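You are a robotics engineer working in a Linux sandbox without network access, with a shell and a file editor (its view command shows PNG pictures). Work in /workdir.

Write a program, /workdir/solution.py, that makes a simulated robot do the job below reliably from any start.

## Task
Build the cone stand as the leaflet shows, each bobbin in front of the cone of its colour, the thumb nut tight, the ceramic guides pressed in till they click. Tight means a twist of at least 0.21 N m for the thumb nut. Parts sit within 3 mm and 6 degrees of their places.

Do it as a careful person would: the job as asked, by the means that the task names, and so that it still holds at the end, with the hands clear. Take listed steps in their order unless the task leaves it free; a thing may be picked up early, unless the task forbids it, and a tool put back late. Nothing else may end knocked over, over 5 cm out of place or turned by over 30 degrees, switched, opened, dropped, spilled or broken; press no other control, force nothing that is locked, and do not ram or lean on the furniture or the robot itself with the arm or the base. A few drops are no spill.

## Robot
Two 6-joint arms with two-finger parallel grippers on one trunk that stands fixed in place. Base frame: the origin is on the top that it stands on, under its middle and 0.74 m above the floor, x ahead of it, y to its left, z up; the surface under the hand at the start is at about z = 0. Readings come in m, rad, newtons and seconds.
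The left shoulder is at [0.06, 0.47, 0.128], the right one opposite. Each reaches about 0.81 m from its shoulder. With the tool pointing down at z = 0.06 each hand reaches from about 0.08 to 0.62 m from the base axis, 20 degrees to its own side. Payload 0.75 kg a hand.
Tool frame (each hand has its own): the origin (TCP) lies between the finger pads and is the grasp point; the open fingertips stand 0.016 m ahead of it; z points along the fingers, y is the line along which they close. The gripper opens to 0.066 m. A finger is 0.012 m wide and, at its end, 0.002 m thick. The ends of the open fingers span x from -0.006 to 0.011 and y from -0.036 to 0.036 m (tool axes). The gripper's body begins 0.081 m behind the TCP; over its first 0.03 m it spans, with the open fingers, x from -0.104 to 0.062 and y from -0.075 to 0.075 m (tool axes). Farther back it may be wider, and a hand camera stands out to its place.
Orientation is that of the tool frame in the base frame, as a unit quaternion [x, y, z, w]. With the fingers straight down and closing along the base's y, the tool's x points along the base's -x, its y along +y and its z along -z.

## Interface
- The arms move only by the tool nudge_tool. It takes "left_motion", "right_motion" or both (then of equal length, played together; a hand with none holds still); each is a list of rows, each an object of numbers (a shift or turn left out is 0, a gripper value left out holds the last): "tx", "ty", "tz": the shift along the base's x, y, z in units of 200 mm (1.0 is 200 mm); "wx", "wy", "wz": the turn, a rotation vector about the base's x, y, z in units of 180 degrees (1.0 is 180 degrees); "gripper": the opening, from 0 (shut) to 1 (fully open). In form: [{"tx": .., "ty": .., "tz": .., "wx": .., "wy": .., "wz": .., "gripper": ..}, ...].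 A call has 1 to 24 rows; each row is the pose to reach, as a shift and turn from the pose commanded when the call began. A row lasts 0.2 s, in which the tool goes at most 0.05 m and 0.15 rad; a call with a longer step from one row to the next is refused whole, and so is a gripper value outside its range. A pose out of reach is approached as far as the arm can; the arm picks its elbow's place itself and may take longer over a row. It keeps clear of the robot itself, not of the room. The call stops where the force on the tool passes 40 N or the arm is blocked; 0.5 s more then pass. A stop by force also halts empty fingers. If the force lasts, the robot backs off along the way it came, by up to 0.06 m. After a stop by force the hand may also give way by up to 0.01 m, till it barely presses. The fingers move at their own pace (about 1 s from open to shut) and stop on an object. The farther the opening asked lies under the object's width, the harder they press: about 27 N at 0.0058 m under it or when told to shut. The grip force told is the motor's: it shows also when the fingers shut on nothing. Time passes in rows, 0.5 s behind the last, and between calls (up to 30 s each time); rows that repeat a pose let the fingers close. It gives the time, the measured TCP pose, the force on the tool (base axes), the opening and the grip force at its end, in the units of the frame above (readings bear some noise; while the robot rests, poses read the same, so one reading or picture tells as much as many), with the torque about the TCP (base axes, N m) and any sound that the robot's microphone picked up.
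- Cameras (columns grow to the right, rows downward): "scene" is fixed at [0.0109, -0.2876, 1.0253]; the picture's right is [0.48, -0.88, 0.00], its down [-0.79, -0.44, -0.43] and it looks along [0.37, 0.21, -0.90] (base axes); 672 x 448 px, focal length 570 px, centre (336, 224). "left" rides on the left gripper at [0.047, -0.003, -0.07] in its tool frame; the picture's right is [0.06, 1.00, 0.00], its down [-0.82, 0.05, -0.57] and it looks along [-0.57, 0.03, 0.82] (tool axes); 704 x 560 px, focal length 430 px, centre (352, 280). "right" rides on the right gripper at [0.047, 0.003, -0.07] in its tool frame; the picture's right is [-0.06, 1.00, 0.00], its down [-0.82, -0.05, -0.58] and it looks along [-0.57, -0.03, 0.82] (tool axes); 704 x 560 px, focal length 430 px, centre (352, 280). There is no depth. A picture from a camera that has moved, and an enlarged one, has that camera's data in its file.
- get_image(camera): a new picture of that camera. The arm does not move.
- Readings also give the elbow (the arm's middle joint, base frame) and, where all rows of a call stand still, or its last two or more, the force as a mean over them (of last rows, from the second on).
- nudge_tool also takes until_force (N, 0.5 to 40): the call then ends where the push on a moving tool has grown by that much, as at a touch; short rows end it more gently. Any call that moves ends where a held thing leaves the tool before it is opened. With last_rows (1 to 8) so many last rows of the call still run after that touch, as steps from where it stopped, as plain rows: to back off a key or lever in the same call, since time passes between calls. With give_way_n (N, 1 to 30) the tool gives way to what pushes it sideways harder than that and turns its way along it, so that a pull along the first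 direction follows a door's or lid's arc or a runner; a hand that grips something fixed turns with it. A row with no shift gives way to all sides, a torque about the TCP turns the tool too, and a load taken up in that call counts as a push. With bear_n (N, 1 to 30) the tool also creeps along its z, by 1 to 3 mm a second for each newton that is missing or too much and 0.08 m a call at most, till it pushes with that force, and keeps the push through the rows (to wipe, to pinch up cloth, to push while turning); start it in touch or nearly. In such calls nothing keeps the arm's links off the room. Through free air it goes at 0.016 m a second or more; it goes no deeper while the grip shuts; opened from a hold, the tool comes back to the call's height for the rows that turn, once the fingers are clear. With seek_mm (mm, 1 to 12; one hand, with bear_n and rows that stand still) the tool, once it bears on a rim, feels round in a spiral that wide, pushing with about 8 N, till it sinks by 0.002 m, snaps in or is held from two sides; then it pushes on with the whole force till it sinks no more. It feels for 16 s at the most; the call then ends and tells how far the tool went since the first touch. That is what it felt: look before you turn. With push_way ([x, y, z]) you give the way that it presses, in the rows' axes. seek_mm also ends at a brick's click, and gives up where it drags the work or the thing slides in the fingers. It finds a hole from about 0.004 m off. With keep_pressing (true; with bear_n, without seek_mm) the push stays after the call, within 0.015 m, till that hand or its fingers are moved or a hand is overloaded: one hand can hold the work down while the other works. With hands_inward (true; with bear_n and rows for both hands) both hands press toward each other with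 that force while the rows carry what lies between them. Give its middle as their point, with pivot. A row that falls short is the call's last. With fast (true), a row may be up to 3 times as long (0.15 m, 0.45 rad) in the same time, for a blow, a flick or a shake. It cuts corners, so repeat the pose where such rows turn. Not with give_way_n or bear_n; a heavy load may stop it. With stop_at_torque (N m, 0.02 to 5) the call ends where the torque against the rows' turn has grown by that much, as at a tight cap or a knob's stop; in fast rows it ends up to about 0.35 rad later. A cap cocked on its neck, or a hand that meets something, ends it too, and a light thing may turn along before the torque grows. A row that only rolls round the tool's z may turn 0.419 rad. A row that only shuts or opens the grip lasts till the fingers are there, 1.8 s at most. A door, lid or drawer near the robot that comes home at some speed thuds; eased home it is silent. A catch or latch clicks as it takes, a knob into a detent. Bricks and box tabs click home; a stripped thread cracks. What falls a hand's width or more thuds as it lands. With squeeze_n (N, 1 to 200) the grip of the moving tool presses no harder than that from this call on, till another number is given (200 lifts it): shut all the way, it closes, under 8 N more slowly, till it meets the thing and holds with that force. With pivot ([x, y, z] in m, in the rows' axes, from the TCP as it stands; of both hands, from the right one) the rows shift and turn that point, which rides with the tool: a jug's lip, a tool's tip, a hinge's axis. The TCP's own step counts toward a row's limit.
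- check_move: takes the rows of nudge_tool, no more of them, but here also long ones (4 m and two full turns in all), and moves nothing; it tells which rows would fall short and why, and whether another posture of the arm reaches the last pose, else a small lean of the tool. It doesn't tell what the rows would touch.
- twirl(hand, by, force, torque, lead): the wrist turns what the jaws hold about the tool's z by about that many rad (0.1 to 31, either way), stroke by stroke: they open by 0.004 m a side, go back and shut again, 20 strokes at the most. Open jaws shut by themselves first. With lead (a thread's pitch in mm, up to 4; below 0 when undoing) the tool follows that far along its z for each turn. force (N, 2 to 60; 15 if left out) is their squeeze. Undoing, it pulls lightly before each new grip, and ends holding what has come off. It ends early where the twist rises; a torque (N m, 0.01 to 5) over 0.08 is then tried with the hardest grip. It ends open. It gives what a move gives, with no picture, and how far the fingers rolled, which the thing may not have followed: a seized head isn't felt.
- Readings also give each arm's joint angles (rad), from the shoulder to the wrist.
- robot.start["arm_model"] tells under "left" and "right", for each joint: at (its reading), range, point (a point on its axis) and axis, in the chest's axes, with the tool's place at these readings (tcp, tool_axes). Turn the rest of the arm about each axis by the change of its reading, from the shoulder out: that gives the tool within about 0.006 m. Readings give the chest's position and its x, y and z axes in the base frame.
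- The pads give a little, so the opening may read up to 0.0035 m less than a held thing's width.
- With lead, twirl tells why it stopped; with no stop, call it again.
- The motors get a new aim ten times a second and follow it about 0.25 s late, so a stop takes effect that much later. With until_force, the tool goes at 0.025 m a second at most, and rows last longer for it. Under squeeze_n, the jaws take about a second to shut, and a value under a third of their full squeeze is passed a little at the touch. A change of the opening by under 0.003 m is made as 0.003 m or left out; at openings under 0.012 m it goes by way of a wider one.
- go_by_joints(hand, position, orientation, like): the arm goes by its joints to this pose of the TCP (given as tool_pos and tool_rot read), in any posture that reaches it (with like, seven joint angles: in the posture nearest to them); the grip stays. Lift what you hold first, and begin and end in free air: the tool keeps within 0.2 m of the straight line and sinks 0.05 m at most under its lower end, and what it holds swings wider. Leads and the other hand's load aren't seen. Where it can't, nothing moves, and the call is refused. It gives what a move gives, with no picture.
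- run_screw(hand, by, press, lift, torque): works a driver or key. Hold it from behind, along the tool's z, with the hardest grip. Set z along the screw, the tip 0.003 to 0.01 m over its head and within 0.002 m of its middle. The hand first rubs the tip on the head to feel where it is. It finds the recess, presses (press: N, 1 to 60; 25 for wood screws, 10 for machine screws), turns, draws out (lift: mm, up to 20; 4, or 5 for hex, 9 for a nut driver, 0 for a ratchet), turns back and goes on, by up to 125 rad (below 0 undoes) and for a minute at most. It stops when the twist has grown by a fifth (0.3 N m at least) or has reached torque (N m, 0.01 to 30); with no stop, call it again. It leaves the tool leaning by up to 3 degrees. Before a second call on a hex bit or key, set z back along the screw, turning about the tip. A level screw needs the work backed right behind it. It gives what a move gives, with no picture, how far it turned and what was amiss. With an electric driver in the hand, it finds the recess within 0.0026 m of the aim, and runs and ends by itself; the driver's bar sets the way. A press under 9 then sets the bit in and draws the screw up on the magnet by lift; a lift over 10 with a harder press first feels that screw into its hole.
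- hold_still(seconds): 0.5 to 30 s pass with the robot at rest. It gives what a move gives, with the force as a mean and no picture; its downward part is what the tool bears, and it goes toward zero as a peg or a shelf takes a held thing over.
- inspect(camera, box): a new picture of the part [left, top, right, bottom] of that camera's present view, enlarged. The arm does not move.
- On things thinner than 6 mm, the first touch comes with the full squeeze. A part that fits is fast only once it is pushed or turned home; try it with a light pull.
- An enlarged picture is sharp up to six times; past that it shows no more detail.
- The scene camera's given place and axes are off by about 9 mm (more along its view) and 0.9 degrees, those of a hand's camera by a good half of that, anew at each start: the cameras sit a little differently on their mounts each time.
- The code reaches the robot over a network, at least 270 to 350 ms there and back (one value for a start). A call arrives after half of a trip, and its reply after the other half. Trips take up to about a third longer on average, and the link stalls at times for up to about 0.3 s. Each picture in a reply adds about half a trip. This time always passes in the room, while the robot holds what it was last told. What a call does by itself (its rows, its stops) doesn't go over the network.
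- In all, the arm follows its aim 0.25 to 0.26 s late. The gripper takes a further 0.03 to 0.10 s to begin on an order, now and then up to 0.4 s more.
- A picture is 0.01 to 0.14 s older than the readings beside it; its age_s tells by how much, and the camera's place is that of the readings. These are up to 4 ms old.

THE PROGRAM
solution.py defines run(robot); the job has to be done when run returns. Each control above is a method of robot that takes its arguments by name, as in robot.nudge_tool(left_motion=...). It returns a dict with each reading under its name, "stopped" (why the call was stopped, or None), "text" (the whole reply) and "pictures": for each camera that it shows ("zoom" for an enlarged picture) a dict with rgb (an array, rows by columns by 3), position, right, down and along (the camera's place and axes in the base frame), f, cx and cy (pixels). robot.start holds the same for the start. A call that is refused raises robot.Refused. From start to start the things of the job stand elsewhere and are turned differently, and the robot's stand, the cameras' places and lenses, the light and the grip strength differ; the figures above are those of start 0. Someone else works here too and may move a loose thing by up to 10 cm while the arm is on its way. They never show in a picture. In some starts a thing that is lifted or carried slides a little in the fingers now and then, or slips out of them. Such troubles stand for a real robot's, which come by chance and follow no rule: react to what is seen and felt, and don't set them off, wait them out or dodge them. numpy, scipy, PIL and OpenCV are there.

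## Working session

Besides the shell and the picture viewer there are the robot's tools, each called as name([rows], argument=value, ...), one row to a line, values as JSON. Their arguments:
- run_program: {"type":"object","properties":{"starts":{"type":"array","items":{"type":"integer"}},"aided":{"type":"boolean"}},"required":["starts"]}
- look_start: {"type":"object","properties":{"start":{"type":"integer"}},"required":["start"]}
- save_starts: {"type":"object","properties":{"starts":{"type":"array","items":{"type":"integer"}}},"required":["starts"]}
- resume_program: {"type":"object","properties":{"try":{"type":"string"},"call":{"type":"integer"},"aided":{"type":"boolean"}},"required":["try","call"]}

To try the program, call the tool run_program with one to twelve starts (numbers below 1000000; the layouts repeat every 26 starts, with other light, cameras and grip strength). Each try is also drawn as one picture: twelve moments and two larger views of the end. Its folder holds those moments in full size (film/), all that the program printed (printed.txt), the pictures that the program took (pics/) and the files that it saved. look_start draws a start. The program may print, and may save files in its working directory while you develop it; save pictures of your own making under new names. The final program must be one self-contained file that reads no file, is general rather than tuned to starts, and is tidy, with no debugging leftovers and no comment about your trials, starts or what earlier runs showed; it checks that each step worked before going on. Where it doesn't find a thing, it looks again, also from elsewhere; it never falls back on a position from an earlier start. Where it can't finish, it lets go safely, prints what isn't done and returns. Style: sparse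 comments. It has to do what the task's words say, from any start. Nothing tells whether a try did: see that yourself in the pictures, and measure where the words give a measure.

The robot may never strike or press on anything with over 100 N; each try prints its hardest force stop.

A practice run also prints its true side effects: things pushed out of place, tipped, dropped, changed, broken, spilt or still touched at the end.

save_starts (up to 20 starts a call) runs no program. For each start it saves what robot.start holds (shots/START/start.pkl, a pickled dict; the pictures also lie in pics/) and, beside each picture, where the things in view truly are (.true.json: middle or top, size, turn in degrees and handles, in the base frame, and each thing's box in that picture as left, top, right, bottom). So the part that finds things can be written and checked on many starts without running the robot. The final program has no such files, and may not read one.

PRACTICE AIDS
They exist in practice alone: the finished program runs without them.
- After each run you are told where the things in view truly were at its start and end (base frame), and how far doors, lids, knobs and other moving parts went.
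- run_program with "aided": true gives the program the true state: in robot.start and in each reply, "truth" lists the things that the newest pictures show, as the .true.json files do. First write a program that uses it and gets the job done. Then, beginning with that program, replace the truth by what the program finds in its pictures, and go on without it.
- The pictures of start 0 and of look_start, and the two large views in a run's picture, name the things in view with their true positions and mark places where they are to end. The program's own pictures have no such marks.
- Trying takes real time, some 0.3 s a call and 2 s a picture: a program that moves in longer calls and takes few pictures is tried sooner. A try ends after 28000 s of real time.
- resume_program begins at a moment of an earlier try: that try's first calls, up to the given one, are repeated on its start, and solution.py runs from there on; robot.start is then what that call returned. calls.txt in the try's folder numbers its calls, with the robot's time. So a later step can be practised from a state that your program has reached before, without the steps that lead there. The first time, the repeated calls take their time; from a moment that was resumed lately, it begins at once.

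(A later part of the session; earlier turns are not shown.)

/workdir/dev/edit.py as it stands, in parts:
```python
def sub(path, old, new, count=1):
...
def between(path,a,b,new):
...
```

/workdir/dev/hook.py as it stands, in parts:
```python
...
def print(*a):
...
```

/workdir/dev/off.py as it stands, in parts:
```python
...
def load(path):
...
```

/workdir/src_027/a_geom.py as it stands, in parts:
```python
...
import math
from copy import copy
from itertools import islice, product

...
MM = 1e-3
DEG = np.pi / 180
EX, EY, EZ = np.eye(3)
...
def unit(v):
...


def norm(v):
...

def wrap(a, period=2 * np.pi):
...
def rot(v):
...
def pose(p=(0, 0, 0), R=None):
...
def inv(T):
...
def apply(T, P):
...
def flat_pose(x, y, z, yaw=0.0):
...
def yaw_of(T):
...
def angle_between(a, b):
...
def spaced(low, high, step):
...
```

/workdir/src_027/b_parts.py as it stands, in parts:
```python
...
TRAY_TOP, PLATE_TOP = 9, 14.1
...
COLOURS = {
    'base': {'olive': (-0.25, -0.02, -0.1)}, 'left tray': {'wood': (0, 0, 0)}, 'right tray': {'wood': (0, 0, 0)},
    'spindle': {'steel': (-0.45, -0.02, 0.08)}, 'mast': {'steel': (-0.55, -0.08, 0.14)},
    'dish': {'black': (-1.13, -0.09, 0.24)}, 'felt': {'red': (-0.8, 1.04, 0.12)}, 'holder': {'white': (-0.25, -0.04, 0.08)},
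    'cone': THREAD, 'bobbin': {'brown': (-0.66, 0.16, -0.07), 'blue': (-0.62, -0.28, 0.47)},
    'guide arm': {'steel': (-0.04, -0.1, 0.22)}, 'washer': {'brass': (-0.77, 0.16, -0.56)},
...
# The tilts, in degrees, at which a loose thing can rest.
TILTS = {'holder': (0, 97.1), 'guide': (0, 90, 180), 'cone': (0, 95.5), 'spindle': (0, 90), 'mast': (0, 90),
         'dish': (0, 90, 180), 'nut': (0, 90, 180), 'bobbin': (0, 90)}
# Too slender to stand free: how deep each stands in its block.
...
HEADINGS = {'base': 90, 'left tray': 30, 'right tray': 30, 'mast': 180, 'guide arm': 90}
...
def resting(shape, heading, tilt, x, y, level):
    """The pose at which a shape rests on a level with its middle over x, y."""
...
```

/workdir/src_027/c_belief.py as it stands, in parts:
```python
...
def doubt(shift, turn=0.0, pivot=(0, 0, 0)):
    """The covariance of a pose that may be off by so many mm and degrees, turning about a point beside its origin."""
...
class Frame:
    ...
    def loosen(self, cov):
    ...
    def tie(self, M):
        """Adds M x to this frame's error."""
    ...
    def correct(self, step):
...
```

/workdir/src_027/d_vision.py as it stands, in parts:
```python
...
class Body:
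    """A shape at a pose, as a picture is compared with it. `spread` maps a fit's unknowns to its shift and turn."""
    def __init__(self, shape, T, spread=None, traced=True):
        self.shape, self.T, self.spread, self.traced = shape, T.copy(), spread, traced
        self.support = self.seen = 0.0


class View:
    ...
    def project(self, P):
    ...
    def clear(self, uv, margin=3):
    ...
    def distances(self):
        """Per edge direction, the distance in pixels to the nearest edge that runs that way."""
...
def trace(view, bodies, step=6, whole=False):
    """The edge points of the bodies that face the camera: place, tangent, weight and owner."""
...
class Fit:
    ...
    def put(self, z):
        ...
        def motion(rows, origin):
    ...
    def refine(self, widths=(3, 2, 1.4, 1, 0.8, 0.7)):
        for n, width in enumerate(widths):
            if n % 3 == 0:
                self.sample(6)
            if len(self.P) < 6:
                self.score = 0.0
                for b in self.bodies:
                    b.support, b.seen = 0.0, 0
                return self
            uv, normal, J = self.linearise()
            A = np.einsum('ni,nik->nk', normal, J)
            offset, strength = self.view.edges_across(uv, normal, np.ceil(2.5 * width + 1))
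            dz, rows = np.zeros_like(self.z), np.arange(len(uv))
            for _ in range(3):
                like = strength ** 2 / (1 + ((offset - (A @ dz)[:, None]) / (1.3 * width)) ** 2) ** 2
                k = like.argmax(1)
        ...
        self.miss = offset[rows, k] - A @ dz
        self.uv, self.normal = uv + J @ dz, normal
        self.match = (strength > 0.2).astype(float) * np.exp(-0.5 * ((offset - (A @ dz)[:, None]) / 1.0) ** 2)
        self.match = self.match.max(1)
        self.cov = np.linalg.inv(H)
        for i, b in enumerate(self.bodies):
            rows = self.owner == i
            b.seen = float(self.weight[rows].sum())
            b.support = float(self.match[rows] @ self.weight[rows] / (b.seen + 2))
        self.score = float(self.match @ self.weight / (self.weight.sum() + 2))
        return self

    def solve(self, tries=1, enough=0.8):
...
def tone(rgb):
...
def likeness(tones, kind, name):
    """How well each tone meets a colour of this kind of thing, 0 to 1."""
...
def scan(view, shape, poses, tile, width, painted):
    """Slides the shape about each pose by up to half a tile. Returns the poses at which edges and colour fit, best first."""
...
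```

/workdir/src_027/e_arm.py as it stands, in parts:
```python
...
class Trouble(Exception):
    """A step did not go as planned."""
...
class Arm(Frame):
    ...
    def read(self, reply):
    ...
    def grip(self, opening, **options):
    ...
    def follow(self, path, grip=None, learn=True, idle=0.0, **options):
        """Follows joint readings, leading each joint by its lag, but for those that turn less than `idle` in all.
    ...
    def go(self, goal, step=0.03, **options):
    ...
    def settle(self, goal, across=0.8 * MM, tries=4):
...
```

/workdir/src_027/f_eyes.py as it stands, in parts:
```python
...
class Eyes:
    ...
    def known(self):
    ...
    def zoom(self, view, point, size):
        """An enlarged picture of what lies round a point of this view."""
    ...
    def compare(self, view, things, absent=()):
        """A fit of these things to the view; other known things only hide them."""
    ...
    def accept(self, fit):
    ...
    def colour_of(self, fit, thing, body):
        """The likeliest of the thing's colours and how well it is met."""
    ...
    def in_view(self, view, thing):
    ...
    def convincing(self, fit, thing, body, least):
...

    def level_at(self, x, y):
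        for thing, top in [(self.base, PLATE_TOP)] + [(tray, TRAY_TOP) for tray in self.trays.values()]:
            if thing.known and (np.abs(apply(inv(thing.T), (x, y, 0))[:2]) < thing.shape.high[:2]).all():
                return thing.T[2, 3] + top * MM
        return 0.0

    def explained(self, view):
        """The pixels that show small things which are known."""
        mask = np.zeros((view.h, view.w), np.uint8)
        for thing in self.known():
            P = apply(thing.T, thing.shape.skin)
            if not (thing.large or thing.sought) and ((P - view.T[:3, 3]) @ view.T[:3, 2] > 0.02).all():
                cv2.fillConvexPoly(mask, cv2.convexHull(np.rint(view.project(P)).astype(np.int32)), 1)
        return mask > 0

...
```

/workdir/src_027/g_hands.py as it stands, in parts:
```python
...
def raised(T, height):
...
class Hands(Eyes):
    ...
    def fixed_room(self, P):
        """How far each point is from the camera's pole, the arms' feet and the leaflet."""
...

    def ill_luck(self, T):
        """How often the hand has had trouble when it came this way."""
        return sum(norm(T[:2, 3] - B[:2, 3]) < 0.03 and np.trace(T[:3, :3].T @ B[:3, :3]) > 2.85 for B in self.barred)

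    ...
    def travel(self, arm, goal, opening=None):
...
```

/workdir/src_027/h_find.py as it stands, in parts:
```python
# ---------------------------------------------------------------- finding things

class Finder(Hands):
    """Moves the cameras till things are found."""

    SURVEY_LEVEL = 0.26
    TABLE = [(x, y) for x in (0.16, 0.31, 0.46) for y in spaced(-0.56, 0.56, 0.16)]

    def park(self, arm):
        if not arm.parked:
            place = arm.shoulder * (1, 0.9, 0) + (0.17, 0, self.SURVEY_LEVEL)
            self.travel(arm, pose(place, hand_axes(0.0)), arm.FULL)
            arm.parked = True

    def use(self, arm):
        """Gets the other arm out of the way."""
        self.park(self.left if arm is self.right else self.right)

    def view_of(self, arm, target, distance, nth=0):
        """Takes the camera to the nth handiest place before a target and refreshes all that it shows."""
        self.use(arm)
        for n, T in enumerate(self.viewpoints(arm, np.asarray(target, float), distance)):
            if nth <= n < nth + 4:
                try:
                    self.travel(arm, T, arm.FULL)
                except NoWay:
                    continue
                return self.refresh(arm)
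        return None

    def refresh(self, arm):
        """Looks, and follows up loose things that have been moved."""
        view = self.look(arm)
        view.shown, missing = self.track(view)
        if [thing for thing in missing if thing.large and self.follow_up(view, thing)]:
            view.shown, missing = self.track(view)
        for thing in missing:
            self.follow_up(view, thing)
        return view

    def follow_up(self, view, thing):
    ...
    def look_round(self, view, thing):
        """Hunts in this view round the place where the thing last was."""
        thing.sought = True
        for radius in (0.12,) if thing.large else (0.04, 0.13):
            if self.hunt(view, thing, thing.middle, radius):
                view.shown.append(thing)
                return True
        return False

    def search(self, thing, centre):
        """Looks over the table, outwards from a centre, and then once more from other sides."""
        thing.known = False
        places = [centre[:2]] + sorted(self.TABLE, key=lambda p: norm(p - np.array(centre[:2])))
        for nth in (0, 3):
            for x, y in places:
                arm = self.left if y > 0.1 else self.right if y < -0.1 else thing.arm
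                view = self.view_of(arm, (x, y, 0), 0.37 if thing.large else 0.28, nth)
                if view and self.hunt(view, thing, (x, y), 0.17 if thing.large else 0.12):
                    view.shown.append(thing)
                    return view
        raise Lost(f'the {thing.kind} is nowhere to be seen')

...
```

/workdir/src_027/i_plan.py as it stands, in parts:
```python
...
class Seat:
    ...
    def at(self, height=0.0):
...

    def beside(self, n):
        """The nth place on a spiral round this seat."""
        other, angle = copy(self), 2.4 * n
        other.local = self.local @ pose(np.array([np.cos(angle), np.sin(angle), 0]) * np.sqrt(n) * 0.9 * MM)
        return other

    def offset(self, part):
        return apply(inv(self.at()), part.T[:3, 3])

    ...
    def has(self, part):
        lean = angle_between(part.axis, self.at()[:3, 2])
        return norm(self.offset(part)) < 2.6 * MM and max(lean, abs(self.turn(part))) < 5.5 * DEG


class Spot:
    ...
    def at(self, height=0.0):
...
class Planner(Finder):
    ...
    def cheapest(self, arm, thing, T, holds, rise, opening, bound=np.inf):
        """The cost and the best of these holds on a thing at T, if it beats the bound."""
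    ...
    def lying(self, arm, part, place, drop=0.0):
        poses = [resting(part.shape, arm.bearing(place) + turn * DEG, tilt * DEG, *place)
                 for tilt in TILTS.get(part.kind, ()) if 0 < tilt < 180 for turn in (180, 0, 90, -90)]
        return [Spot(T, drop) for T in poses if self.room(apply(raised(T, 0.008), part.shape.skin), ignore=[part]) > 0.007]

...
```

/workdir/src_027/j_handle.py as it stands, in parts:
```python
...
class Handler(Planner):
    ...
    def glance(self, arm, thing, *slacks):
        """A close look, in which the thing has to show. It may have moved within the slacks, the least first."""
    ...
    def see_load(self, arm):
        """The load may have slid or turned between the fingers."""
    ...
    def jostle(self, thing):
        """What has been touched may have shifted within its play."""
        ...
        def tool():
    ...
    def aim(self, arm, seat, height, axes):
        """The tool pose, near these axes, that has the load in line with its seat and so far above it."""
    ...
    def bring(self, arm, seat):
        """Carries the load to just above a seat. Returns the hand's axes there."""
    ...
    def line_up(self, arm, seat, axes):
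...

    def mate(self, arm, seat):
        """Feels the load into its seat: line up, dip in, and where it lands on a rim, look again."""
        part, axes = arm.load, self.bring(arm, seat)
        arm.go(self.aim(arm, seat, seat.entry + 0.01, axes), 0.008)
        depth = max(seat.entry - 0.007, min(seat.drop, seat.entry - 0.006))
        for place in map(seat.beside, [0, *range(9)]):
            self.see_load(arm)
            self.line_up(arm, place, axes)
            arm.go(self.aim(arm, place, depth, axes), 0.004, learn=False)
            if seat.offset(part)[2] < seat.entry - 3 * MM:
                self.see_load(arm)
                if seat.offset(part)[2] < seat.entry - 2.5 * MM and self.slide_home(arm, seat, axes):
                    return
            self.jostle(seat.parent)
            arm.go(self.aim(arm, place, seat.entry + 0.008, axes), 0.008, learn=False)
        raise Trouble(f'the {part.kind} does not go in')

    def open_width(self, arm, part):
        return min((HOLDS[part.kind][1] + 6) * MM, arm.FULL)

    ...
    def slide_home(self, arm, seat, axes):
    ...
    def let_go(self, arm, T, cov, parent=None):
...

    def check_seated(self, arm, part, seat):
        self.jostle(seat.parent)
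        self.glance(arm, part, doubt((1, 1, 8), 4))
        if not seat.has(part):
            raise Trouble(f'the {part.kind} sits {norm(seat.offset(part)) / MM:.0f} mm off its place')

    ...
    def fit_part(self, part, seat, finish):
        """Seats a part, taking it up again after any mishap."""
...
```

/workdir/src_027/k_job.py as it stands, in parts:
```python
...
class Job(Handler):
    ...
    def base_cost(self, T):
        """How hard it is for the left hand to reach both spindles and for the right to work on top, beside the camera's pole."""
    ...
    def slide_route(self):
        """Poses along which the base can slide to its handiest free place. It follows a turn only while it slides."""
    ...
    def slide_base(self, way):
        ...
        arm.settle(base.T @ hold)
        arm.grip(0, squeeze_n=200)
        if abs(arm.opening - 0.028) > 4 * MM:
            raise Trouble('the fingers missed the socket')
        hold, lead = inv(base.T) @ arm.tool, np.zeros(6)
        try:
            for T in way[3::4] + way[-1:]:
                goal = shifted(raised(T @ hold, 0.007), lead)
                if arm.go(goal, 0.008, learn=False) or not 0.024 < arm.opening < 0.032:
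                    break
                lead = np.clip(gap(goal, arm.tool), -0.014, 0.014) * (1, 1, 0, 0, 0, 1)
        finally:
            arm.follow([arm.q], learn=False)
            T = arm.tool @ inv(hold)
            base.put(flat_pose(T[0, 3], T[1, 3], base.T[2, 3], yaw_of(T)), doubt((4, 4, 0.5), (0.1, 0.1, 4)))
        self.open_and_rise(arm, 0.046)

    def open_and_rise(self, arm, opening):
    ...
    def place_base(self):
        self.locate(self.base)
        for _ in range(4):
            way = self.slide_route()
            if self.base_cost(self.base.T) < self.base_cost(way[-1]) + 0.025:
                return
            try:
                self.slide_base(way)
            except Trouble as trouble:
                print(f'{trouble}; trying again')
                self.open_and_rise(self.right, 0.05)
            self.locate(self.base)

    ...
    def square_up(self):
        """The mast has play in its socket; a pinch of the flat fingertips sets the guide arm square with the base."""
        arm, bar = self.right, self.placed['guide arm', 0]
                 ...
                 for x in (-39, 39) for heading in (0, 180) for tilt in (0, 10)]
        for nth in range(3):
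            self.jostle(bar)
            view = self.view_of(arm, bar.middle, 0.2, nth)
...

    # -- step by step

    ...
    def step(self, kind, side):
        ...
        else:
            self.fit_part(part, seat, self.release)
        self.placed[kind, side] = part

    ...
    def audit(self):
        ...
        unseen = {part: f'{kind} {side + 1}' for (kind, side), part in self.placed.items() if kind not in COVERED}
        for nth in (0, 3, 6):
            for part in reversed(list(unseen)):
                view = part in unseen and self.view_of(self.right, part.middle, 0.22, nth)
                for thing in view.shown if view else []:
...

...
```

View /workdir/v/a.png

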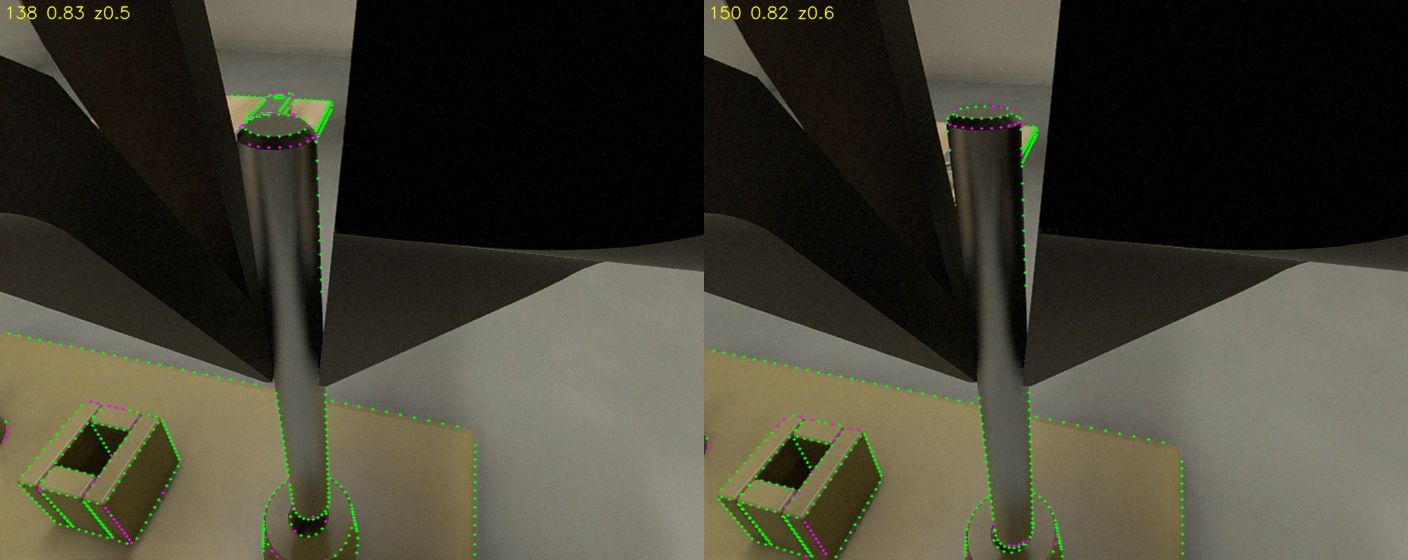

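```bash
cd /workdir; for s in 131:1 144:0 145:0 134:1; do L=runs/027_start${s%:*}/log.txt; echo "-- $s"; sed -n "/checkpoint cone${s#*:}/,/checkpoint [cm][oa][ns][et][^${s#*:}]\|checkpoint mast/p" $L | sed 's/np.float64//g; s/track //; s/ go miss/ m/' | cut -c1-100 | uniq | tail -11|head -10; done
```

```text
-- 131:1
      384 m [0.1 0.5 0.8] [-0.  -0.2  0. ] F [ 0. -1.  2.] 38.7
    off [-0.3 -0.5 70.9] tilt 0.2
  [385] 0.91 z0.2 0.2s base83 righ73 cone91
    off [ 1.1 -0.2 71. ] tilt 0.2
      386 m [-0.7  0.3 -1.2] [ 0.2  0.1 -0.2] F [1. 0. 0.] 38.7
  [387] 0.89 z0.6 0.3s base88 dish87 cone87
    off [ 2.4 -0.4  0.8] tilt 0.3
  388 grip 45.8
  [390] 0.88 z3.2 0.3s base56 righ83 spin69 cone94
    off [ 0.7 -0.   0.6] tilt 0.7
-- 144:0
      319 m [ 2.2  1.2 -0.1] [ 0.1 -0.1  0.2] F [ 1. -3.  1.] 38.8
    off [ 2.7  0.2 70.1] tilt 0.1
  [320] 0.89 z0.3 0.2s righ90 guid86 cone83
    off [ 3.8  1.  69.2] tilt 0.1
      321 m [ 2.6 -0.5  1.3] [-0.1 -0.1  0.1] F [ 1. -3.  1.] 38.8
  [322] 0.83 z1.0 0.3s base70 righ85 bobb61 bobb74 guid82 dish72 felt71 cone87
    off [ 3.2 -0.4  2.7] tilt 0.2
  323 grip 45.8
  [325] 0.87 z4.6 0.3s base64 righ85 bobb75 guid86 spin72 cone91
    off [ 1.1 -0.5  0.5] tilt 0.8
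-- 145:0
  [343] wide try [('base', 0.49), ('right tray', 0.77)]
  [343] 0.79 z0.9 1.2s base42 righ79 bobb79 bobb65 guid85 dish90 felt59 cone91
    off [ 2.   0.9 71.9] tilt 0.2
      344 m [-0.4  1.   1.5] [ 0.1 -0.1 -0. ] F [-1.  5. -2.] 38.4
  [345] 0.74 z1.0 0.4s base74 righ95 bobb64 bobb64 guid73 dish92 cone87
    off [1.5 2.  2.7] tilt 0.3
  346 grip 45.4
  [348] wide try [('base', 0.51), ('right tray', 0.94)]
  [348] 0.76 z2.6 1.7s base54 righ94 bobb70 bobb76 guid77 spin67 dish79 felt46 cone85
    off [0.6 0.3 0.6] tilt 0.8
-- 134:1
      328 m [-1.  -0.1 -2.7] [-0.   0.2  0.1] F [ 1. -3.  0.] 39.0
    off [-1.3  0.1 67.4] tilt 0.2
  [329] 0.83 z1.0 0.3s base70 righ79 bobb75 bobb77 mast69 cone85 cone93
    off [-2.7  0.3 67.7] tilt 0.2
      330 m [-1.  -0.2 -1.6] [0.2 0.1 0.1] F [0. 0. 1.] 39.0
  [331] 0.76 z1.5 0.4s base75 righ87 bobb66 bobb69 mast75 guid60 guid60 guid63 dish69 dish83 felt55 
    off [-2.3  0.3  0.5] tilt 0.4
  332 grip 46.0
  [334] 0.79 z4.2 0.5s base66 righ88 bobb77 bobb77 mast69 guid71 wash41 guid65 guid64 spin73 dish79 
    off [-1.2  0.   0.2] tilt 1.1
```

```bash
cd /workdir; for s in 130 131; do L=runs/027_start$s/log.txt; sed -n "/checkpoint square/,/checkpoint end/p" $L | sed 's/np.float64//g; s/track //; s/ go miss/ m/' | cut -c1-100 | grep -v "\] 0\.[0-9]* z" | head -24|paste - - | sed 's/  */ /g'; done; python3 - <<'EOF'
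exec(open('/workdir/dev/off.py').read())
for s in (130,131,133,134,141,143,144,145,148,150):
    o=[]
    for n in ('washer0','nut0','guide0','guide1','square'):
        J=load(glob.glob(f'/workdir/runs/027_start{s}/ck/*_{n}.pkl')[0]); y=lambda t:wrap(yaw_of(inv(J.base.T)@t.T),np.pi)/DEG
        o.append(f"{n} {y(J.placed['mast',0]):.1f}/{y(J.placed['guide arm',0]):.1f}")
    print(s,*o)
EOF
```

```text
== checkpoint square call 622 cpu 260 20:14:31	!! skew -4.5
 627 m [-0.3 -0.7 -0.9] [ 0.2 -0. -0.1] F [1. 4. 0.] 39.9	 628 grip 24.1
 629 grip 40.1	!! skew -4.2
 635 m [0.7 0.5 0.9] [ 0.1 -0.1 0.3] F [2. 7. 3.] 39.7	 636 m [-0.3 0.2 -1.8] [0. 0.1 0.3] F [1. 5. 1.] 39.7
 637 m [0.3 0.2 1.6] [ 0.1 -0. 0. ] F [ 0. 1. -0.] 39.7	 638 m [0.3 0.3 1.5] [ 0.1 -0. 0. ] F [0. 0. 1.] 39.7
 639 m [0.2 0.2 1.5] [ 0.1 -0. 0. ] F [-0. 2. 1.] 39.7	 640 grip 24.1
 641 grip 40.1	!! skew -3.7
 647 m [ 0.2 0.8 -6.3] [-0.6 0.3 -0. ] F [ 4. 10. 4.] 39.1	 648 m [ 0.2 -0.7 1.7] [ 0.2 -0.2 0. ] F [-0. -2. -4.] 39.1
 649 m [-0.5 -0.5 1.5] [0.2 0. 0. ] F [-2. -4. -2.] 39.1	 650 m [-0.1 -0.5 -0.1] [-0.1 -0. 0. ] F [-1. -2. -1.] 39.1
 651 grip 24.1	 652 grip 40.1
!! skew -3.6	!! skew -3.5
== checkpoint end call 657 cpu 267 20:15:28	
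== checkpoint square call 619 cpu 200 20:11:48	!! skew -3.9
 624 m [ 0.4 0.8 -3.6] [-0.4 0.1 -0. ] F [3. 8. 4.] 39.7	 625 m [-0.5 0.5 -0.4] [0.1 0.1 0. ] F [ 1. 3. -0.] 39.7
 626 grip 23.8	 627 grip 39.7
!! skew -1.8	 633 m [-0. 0.5 -1.6] [-0.1 -0.1 0.2] F [3. 9. 3.] 41.8
 634 m [-0.1 -0.8 1.6] [ 0.2 0. -0.1] F [-1. -1. -2.] 41.8	 635 m [ 0.5 -0.2 0.4] [ 0. -0. 0.1] F [-0. 0. 1.] 41.8
 636 grip 23.8	 637 grip 39.8
!! skew -1.8	 643 m [ 0.2 -0.2 1.3] [ 0. -0.1 -0.1] F [3. 8. 3.] 41.8
 644 m [-0.5 -0.9 -0.9] [-0.2 0.2 0.2] F [-2. -6. -3.] 41.8	 645 m [ 0.1 -0.1 0.4] [ 0.1 0.1 -0.2] F [-2. -7. -5.] 41.8
 646 grip 23.7	 647 grip 39.7
!! skew -1.5	== checkpoint end call 650 cpu 208 20:12:45
130 washer0 0.0/-0.4 nut0 0.1/-0.3 guide0 -2.8/-5.8 guide1 -1.3/-4.4 square -1.6/-4.6
131 washer0 0.1/-0.0 nut0 -0.2/0.2 guide0 -2.8/-3.8 guide1 -2.4/-3.9 square -0.7/-3.7
133 washer0 0.0/-0.2 nut0 -0.0/-0.2 guide0 -2.0/-3.5 guide1 -0.9/-3.6 square -0.8/-3.2
134 washer0 -0.1/-0.7 nut0 -0.2/-0.5 guide0 -2.7/-2.6 guide1 -1.8/-1.0 square -1.7/-1.2
141 washer0 -0.1/-0.1 nut0 -0.0/-0.1 guide0 -2.9/-1.9 guide1 -1.1/-0.9 square -1.9/-0.8
143 washer0 -0.3/-0.3 nut0 -0.2/-0.2 guide0 -2.8/-2.4 guide1 -2.2/-1.9 square -1.0/-1.9
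144 washer0 -0.0/-0.4 nut0 -0.3/-0.2 guide0 -1.5/-2.5 guide1 -1.7/-2.4 square -2.1/-3.0
145 washer0 0.1/-0.2 nut0 -0.1/-0.4 guide0 -2.6/-2.4 guide1 -1.0/-2.4 square -1.0/-2.2
148 washer0 0.2/-0.1 nut0 0.1/-0.0 guide0 -2.4/-1.1 guide1 -3.3/-1.2 square -0.5/-1.6
150 washer0 -0.4/-0.8 nut0 -0.1/-0.5 guide0 -1.4/-2.3 guide1 -1.5/-2.6 square -1.8/-2.6
```

```bash
cd /workdir
cat > /tmp/e3.py <<'EOF'
exec(open('dev/edit.py').read())
# resting poses
sub('b_parts.py',"'guide': (0, 90, 180)","'guide': (0, 62, 90, 180)")
sub('b_parts.py',"'nut': (0, 90, 180)","'nut': (0, 50, 90, 180)")
sub('i_plan.py',"if 0 < tilt < 180 for turn","if 80 < tilt < 180 for turn")
# cones
sub('i_plan.py','''        return norm(self.offset(part)) < 2.6 * MM and max(lean, abs(self.turn(part))) < 5.5 * DEG''',
'''        offset = self.offset(part)
        return norm(offset) < 2.6 * MM and norm(offset[:2]) < 1.8 * MM and max(lean, abs(self.turn(part))) < 5.5 * DEG''')
sub('j_handle.py','''    def check_seated(''','''    def release_centred(self, arm, part, seat):
        """For a part with much play in its seat."""
        for _ in range(5):
            if norm(seat.offset(part)[:2]) < 0.8 * MM:
                break
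            arm.go(self.aim(arm, seat, seat.drop, arm.tool[:3, :3]), 0.004, learn=False)
            self.see_load(arm)
        self.let_go(arm, seat.at() @ pose(seat.offset(part) * (1, 1, 0)), doubt(1.5, 1.0), seat.parent)
        self.check_seated(arm, part, seat)

    def check_seated(''')
sub('k_job.py','''            self.fit_part(part, seat, self.release)
        self.placed''','''            self.fit_part(part, seat, self.release_centred if kind == 'cone' else self.release)
        self.placed''')
# swirl
between('j_handle.py','    def mate(self','    def open_width','''    def dip(self, arm, seat, axes, swirl):
        """Down into the seat; a swirl first rubs the load lightly round on the rim."""
        goals = [pose(swirl * min(3 * t, 1) * rot(EZ * 4 * np.pi * t)[0]) @ self.aim(arm, seat, seat.entry - 4 * MM * t, axes)
                 for t in np.linspace(0, 1, 17 if swirl else 0)]
        depth, path = max(seat.entry - 0.007, min(seat.drop, seat.entry - 0.006)), [arm.q]
        for goal in goals + [self.aim(arm, seat, depth, axes)]:
            path += arm.line(goal, path[-1], 0.004) or []
        arm.follow(path[1:] or path, learn=False)

    def mate(self, arm, seat):
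        """Feels the load into its seat: line up, dip in, and where it lands on a rim, look again."""
        part, axes = arm.load, self.bring(arm, seat)
        arm.go(self.aim(arm, seat, seat.entry + 0.01, axes), 0.008)
        for swirl in (0, 1.2, 0, 2, 1.2, 2.8, 2):
            self.see_load(arm)
            self.line_up(arm, seat, axes)
            self.dip(arm, seat, axes, swirl * MM)
            if seat.offset(part)[2] < seat.entry - 3 * MM:
                self.see_load(arm)
                if seat.offset(part)[2] < seat.entry - 2.5 * MM and self.slide_home(arm, seat, axes):
                    return
            self.jostle(seat.parent)
            arm.go(self.aim(arm, seat, seat.entry + 0.008, axes), 0.008, learn=False)
        raise Trouble(f'the {part.kind} does not go in')

''')
between('i_plan.py','    def beside(self','    def offset(self','')
sub('a_geom.py','from copy import copy\n','')
# base
sub('k_job.py','not 0.024 < arm.opening < 0.032','not 0.024 < arm.opening < 0.034')
sub('k_job.py','''        for _ in range(4):
            way = self.slide_route()
            if self.base_cost(self.base.T) < self.base_cost(way[-1]) + 0.025:''','''        for slides in range(6):
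            way = self.slide_route()
            if self.base_cost(self.base.T) < self.base_cost(way[-1]) + 0.025 + 0.02 * slides:''')
# square
between('k_job.py','        for nth in range(3):\n            self.jostle(bar)','    # -- step by step','''        for nth in range(4):
            self.jostle(bar)
            view = self.view_of(arm, bar.middle, 0.2, nth)
            if not view or bar not in view.shown:
                continue
            skew = wrap(yaw_of(inv(self.base.T) @ bar.T), np.pi)
            beyond = flat_pose(0, 0, 0, -(1.5 + 0.4 * nth) * skew)
            hold = self.cheapest(arm, bar, bar.T @ beyond, holds, 0.035, 0.04)[1]
            if abs(skew) < 1.3 * DEG or hold is None:
                return
            self.travel(arm, raised(bar.T @ beyond @ hold, 0.035), 0.04)
            self.glance(arm, bar)
            arm.go(bar.T @ beyond @ hold, 0.012)
            arm.settle(bar.T @ beyond @ hold)
            arm.grip(0, squeeze_n=15)
            self.open_and_rise(arm, 0.04)
            bar.parent.correct(np.r_[np.zeros(5), -skew / 2])
            bar.parent.loosen(doubt(0, (0, 0, 2)))

''')
sub('k_job.py','''        for nth in (0, 3, 6):
            for part in reversed(list(unseen)):
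                view = part in unseen and self.view_of(self.right, part.middle, 0.22, nth)''','''        for nth, arm, distance in product((0, 4), (self.right, self.left), (0.22, 0.33)):
            for part in reversed(list(unseen)):
                view = part in unseen and self.view_of(arm, part.middle, distance, nth)''')

# finder
sub('d_vision.py','''            b.support = float(self.match[rows] @ self.weight[rows] / (b.seen + 2))
''','''            b.support = float(self.match[rows] @ self.weight[rows] / (b.seen + 2))
            ways = (normal[rows] @ unit(np.array([[1, 0], [1, 1], [0, 1], [-1, 1]])).T) ** 4 * self.weight[rows, None]
            b.weakest = float((self.match[rows] @ ways / (ways.sum(0) + 1)).min())
''')
sub('d_vision.py','self.support = self.seen = 0.0','self.support = self.seen = self.weakest = 0.0')
sub('d_vision.py','b.support, b.seen = 0.0, 0','b.support = b.seen = b.weakest = 0.0')
sub('f_eyes.py','''    def level_at(self, x, y):''','''    def level_at(self, x, y):''')
between('f_eyes.py','    def explained(self',None,'')
between('f_eyes.py','    def level_at(self',None,'')
s=open('src/f_eyes.py').read().rstrip()+'\n'; open('src/f_eyes.py','w').write(s)
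sub('g_hands.py','''    def ill_luck(''','''    def level_at(self, x, y):
        for thing, top in [(self.base, PLATE_TOP)] + [(tray, TRAY_TOP) for tray in self.trays.values()]:
            if thing.known and (np.abs(apply(inv(thing.T), (x, y, 0))[:2]) < thing.shape.high[:2]).all():
                return thing.T[2, 3] + top * MM
        return 0.0

    def ill_luck(''')
sub('h_find.py','''# ---------------------------------------------------------------- finding things

class Finder(Hands):''','''# ---------------------------------------------------------------- finding things

class Hunter(Hands):
    """Finds a thing in a picture, whichever way it lies."""

    def painted(self, view, thing):
        """How well each pixel meets the thing's colour; less where a known part shows."""
        tones = tone(np.exp(view.smooth) - 40) - self.wood[view.camera]
        taken = np.zeros((view.h, view.w), np.uint8)
        for other in self.known():
            P = apply(other.T, other.shape.skin)
            if not (other.large or other.sought) and ((P - view.T[:3, 3]) @ view.T[:3, 2] > 0.02).all():
                cv2.fillConvexPoly(taken, cv2.convexHull(np.rint(view.project(P)).astype(np.int32)), 1)
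        names = [name for name in COLOURS[thing.kind] if thing.colour in (None, name)]
        return np.max([likeness(tones, thing.kind, name) for name in names], 0) * (1 - 0.7 * taken)

    def strange_edges(self, view):
        """The edges in the picture that no known thing accounts for."""
        P, tangent, _, _ = trace(view, [Body(t.shape, t.T) for t in self.known() if not t.sought], 2)
        uv = view.project(P + spaced(-3, 3, 1)[:, None, None] * MM * tangent).reshape(-1, 2)
        x, y = np.rint(uv[view.clear(uv)]).astype(int).T
        expected = np.zeros((view.h, view.w), np.uint8)
        expected[y, x] = 1
        return (view.distances().min(0) == 0) & (cv2.dilate(expected, np.ones((7, 7), np.uint8)) == 0)

    def blobs(self, view, thing, centre, radius):
        """Points round a centre at which strange edges enclose the thing's colour, the likeliest first."""
        sums = cv2.integral(self.strange_edges(view) * cv2.dilate(self.painted(view, thing), np.ones((7, 7), np.uint8)))
        line = spaced(-radius, radius, 0.002)
        P = np.stack(np.meshgrid(line, line, 0.02), -1).reshape(-1, 3) + np.r_[centre[:2], 0]
        depth = (P - view.T[:3, 3]) @ view.T[:3, 2]
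        keep = (depth > 0.05) & view.clear(view.project(P)) & (self.fixed_room(P) > -0.03)
        P, size = P[keep], thing.shape.radius * view.f / depth[keep]

        def within(share):
            (x0, y0), (x1, y1) = (np.clip(view.project(P) + side * share * size[:, None], 0, (view.w, view.h)).astype(int).T
                                  for side in (-1, 1))
            return (sums[y1, x1] - sums[y0, x1] - sums[y1, x0] + sums[y0, x0]) / size

        score = within(0.6) / 3 + within(1.0) - within(1.6) / 3
        merit = np.minimum(score, 5 + 0.1 * score) / (1 + np.linalg.norm(P[:, :2] - centre[:2], axis=1) / 0.2)
        for _ in range(3):
            if len(P) and score[merit.argmax()] > 0.8:
                point = P[merit.argmax()]
                yield point
                score, merit = np.array([score, merit]) * (np.linalg.norm(P - point, axis=1) > 1.2 * thing.shape.radius)

    def perch(self, thing, R, eye, point):
        """The lowest pose with these axes that has its middle on a line of sight and does not cut into other things."""
        skin = (thing.shape.skin[::len(thing.shape.skin) // 80 + 1] - thing.shape.centre) @ R.T

        def middle(level):
            return eye + (point - eye) * (level - skin[:, 2].min() - eye[2]) / (point[2] - eye[2])

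        level = 0.0
        for _ in range(8):
            room = self.room(middle(level) + skin)
            if room > -0.5 * MM:
                return pose(middle(level) - R @ thing.shape.centre, R)
            level -= room
        return pose(middle(self.level_at(*point[:2])) - R @ thing.shape.centre, R)

    def attitudes(self, thing, leaning):
        """The ways in which a part may rest on a level, or else lean on something."""
        tilts = TILTS.get(thing.kind, (0,))
        if leaning:
            tilts = [t for t in range(0, 181 if 180 in tilts else 130, 20) if min(abs(t - rest) for rest in tilts) > 12]
        for tilt in np.array(tilts) * DEG:
            if thing.kind == 'guide arm':
                yield from (rot(EZ * h) @ rot(EX * tilt) for h in np.arange(0, 360 if tilt else 180, 6) * DEG if tilt < 1.8)
            else:
                count = int(1 + np.sin(tilt) * (18 if leaning else 24 + thing.shape.radius / 0.003))
                yield from (rot(EZ * 2 * np.pi * k / count) @ rot(EY * tilt) for k in range(count))

    def guesses(self, view, thing, poses, tile, width):
        """The few poses near these that suit the picture best, with their scores."""
        found, shape = [], thing.shape
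        for score, T in scan(view, shape, poses, tile, width, self.painted(view, thing)):
            if len(found) == (4 if thing.large else 6) or score < max([0.6] + [0.75 * s for s, _ in found]):
                break
            way = 0 if thing.large or thing.kind == 'guide arm' else 2
            if not any(norm(apply(T, shape.centre) - apply(F, shape.centre)) < 0.3 * shape.radius
                       and angle_between(T[:3, way], F[:3, way]) < 0.55 for _, F in found):
                found.append((score, T))
        if thing is self.base:
            found += [(score, T @ flat_pose(0, 0, 0, np.pi)) for score, T in found]
        return found

    def suppose(self, view, thing, T, cov):
        """Puts a thing where a picture suggests it, so that it shares the camera's error in the plane."""
        thing.put(T, cov)
        thing.tie(view.camera.motion(T[:3, 3]) * np.array([1, 1, 0, 0, 0, 1])[:, None])

    def credible(self, fit, thing):
        """A part has to show for the most part, with edges all round, and in free room."""
        body = fit.bodies[0]
        whole = trace(fit.view, [Body(body.shape, body.T)], whole=True)[2].sum()
        core = apply(body.T, body.shape.centre + 0.8 * (body.shape.skin - body.shape.centre))
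        return body.weakest > 0.25 and body.seen > 0.5 * whole and self.room(core, ignore=[thing]) > -3 * MM

    def trials(self, view, thing, guesses, slacks):
        """Fits the thing at each guess within each slack: mm, degrees and a forfeit. Returns merit, start, doubt and fit."""
        view.T = view.camera.T
        others = [t for t in self.known() if t.large and self.in_view(view, t) > 0.1]
        tried = []
        for (score, T), (shift, turn, forfeit) in product(guesses, slacks):
            prior = doubt(shift, turn, T[:3, :3] @ thing.shape.centre)
            self.suppose(view, thing, T, prior)
            fit = self.compare(view, [thing] + others).solve(2 if thing.large else 1, 0.7)
            self.convincing(fit, thing, fit.bodies[0], 1.0)
            colour, met = self.colour_of(fit, thing, fit.bodies[0])
            merit = thing.support - forfeit - 0.05 * (T[2, 2] < -0.5) - 1.5 / (fit.bodies[0].seen + 1)
            if met is not None and thing.colour in (None, colour) and (thing.large or self.credible(fit, thing)):
                tried.append((merit + 0.1 * score, (merit, T, prior, fit)))
        thing.known = False
        view.T = view.camera.T
        return [trial for _, trial in sorted(tried, key=lambda t: -t[0])]

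    def try_large(self, view, thing, centre, radius):
        borders, span = spaced(-radius, radius, 0.12), HEADINGS[thing.kind] * DEG
        line, tile = (borders[1:] + borders[:-1]) / 2, borders[1] - borders[0]
        poses = [resting(thing.shape, heading, 0, centre[0] + a, centre[1] + b, 0) for a in line for b in line
                 if np.hypot(a, b) < radius + tile / 2 for heading in spaced(-span, span, 6 * DEG)]
        return self.trials(view, thing, self.guesses(view, thing, poses, tile, 8), [((15, 15, 0), (0, 0, 5), 0)])

    def try_part(self, view, thing, point):
        """Tries all attitudes in an enlarged picture of a point; leaning ones only where no resting one suits well."""
        size = thing.shape.radius
        close = self.zoom(view, point, 1.2 * size + 0.012)
        eye, tried = close.T[:3, 3], []
        for leaning, slacks in ((False, [((3, 3, 1.5), (0.5, 0.5, 8), 0), (4, 10, 0.1)]), (True, [(4, 12, 0.1)])):
            poses = [self.perch(thing, R, eye, point) for R in self.attitudes(thing, leaning)]
            width = 1.6 + (0.05 if leaning else 0.03) * size * close.f / norm(point - eye)
            tried += self.trials(close, thing, self.guesses(close, thing, poses, 0.012 + 0.6 * size, width), slacks)
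            tried.sort(key=lambda trial: -trial[0])
            if tried and tried[0][0] > 0.7:
                break
        return tried

    def hunt(self, view, thing, centre, radius):
        """Looks for a thing round a centre. Where it isn't found, the belief stays as it was."""
        before = thing.known, thing.parent, thing.local, self.belief.P.copy()
        thing.known, view.T, centre = False, view.camera.T, np.asarray(centre)
        if thing.large:
            attempts = [self.try_large(view, thing, centre, radius)]
        else:
            attempts = (self.try_part(view, thing, point) for point in self.blobs(view, thing, centre, radius))
        for tried in attempts:
            if tried and tried[0][0] > 0.55:
                _, T, prior, fit = tried[0]
                thing.colour, thing.sought = self.colour_of(fit, thing, fit.bodies[0])[0], False
                self.suppose(fit.view, thing, T, prior)
                self.accept(fit)
                self.back = max(self.back, apply(thing.T, thing.shape.skin)[:, 0].max() + 0.005)
                return True
        thing.known, thing.parent, thing.local, self.belief.P = before
        return False


class Finder(Hunter):''')
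sub('h_find.py','''        for radius in (0.12,) if thing.large else (0.04, 0.13):
            if self.hunt(view, thing, thing.middle, radius):
                view.shown.append(thing)
                return True
        return False
''','''        if self.hunt(view, thing, thing.middle, 0.12 if thing.large else 0.16):
            view.shown.append(thing)
        return thing in view.shown
''')
sub('h_find.py','0.17 if thing.large else 0.12','0.17')
EOF
python3 /tmp/e3.py; tail -12 src/f_eyes.py; grep -n "HEADINGS" src/*.py | cut -c1-140
```

```text
        grain = 3 * max(fit.view.floor - 0.015, 0)
        thing.support = body.support + grain + (0 if met is None else 0.3 * min(met - 0.5, 0))
        if thing.support > least + 0.1 and thing.colour is None:
            thing.colour = colour
        return thing.support > least and (thing.colour in (None, colour) or thing.fitted or thing.parent is self.arm_of(fit.view).hand)

    def note_wood(self, fit, things):
        for thing, body in zip(things, fit.bodies):
            if thing in self.trays.values():
                tones = surface_tones(fit.view, fit.bodies, body, 14)
                if len(tones) > 30:
                    self.wood[fit.view.camera] = np.median(tones, 0)
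src/b_parts.py:89:HEADINGS = {'base': 90, 'left tray': 30, 'right tray': 30, 'mast': 180, 'guide arm': 90}
src/h_find.py:120:        borders, span = spaced(-radius, radius, 0.12), HEADINGS[thing.kind] * DEG
src/h_find.py:260:                     doubt((1.5, 1.5, 0.5), (0.3, 0.3, 2 * (kind in HEADINGS))), tray)
```

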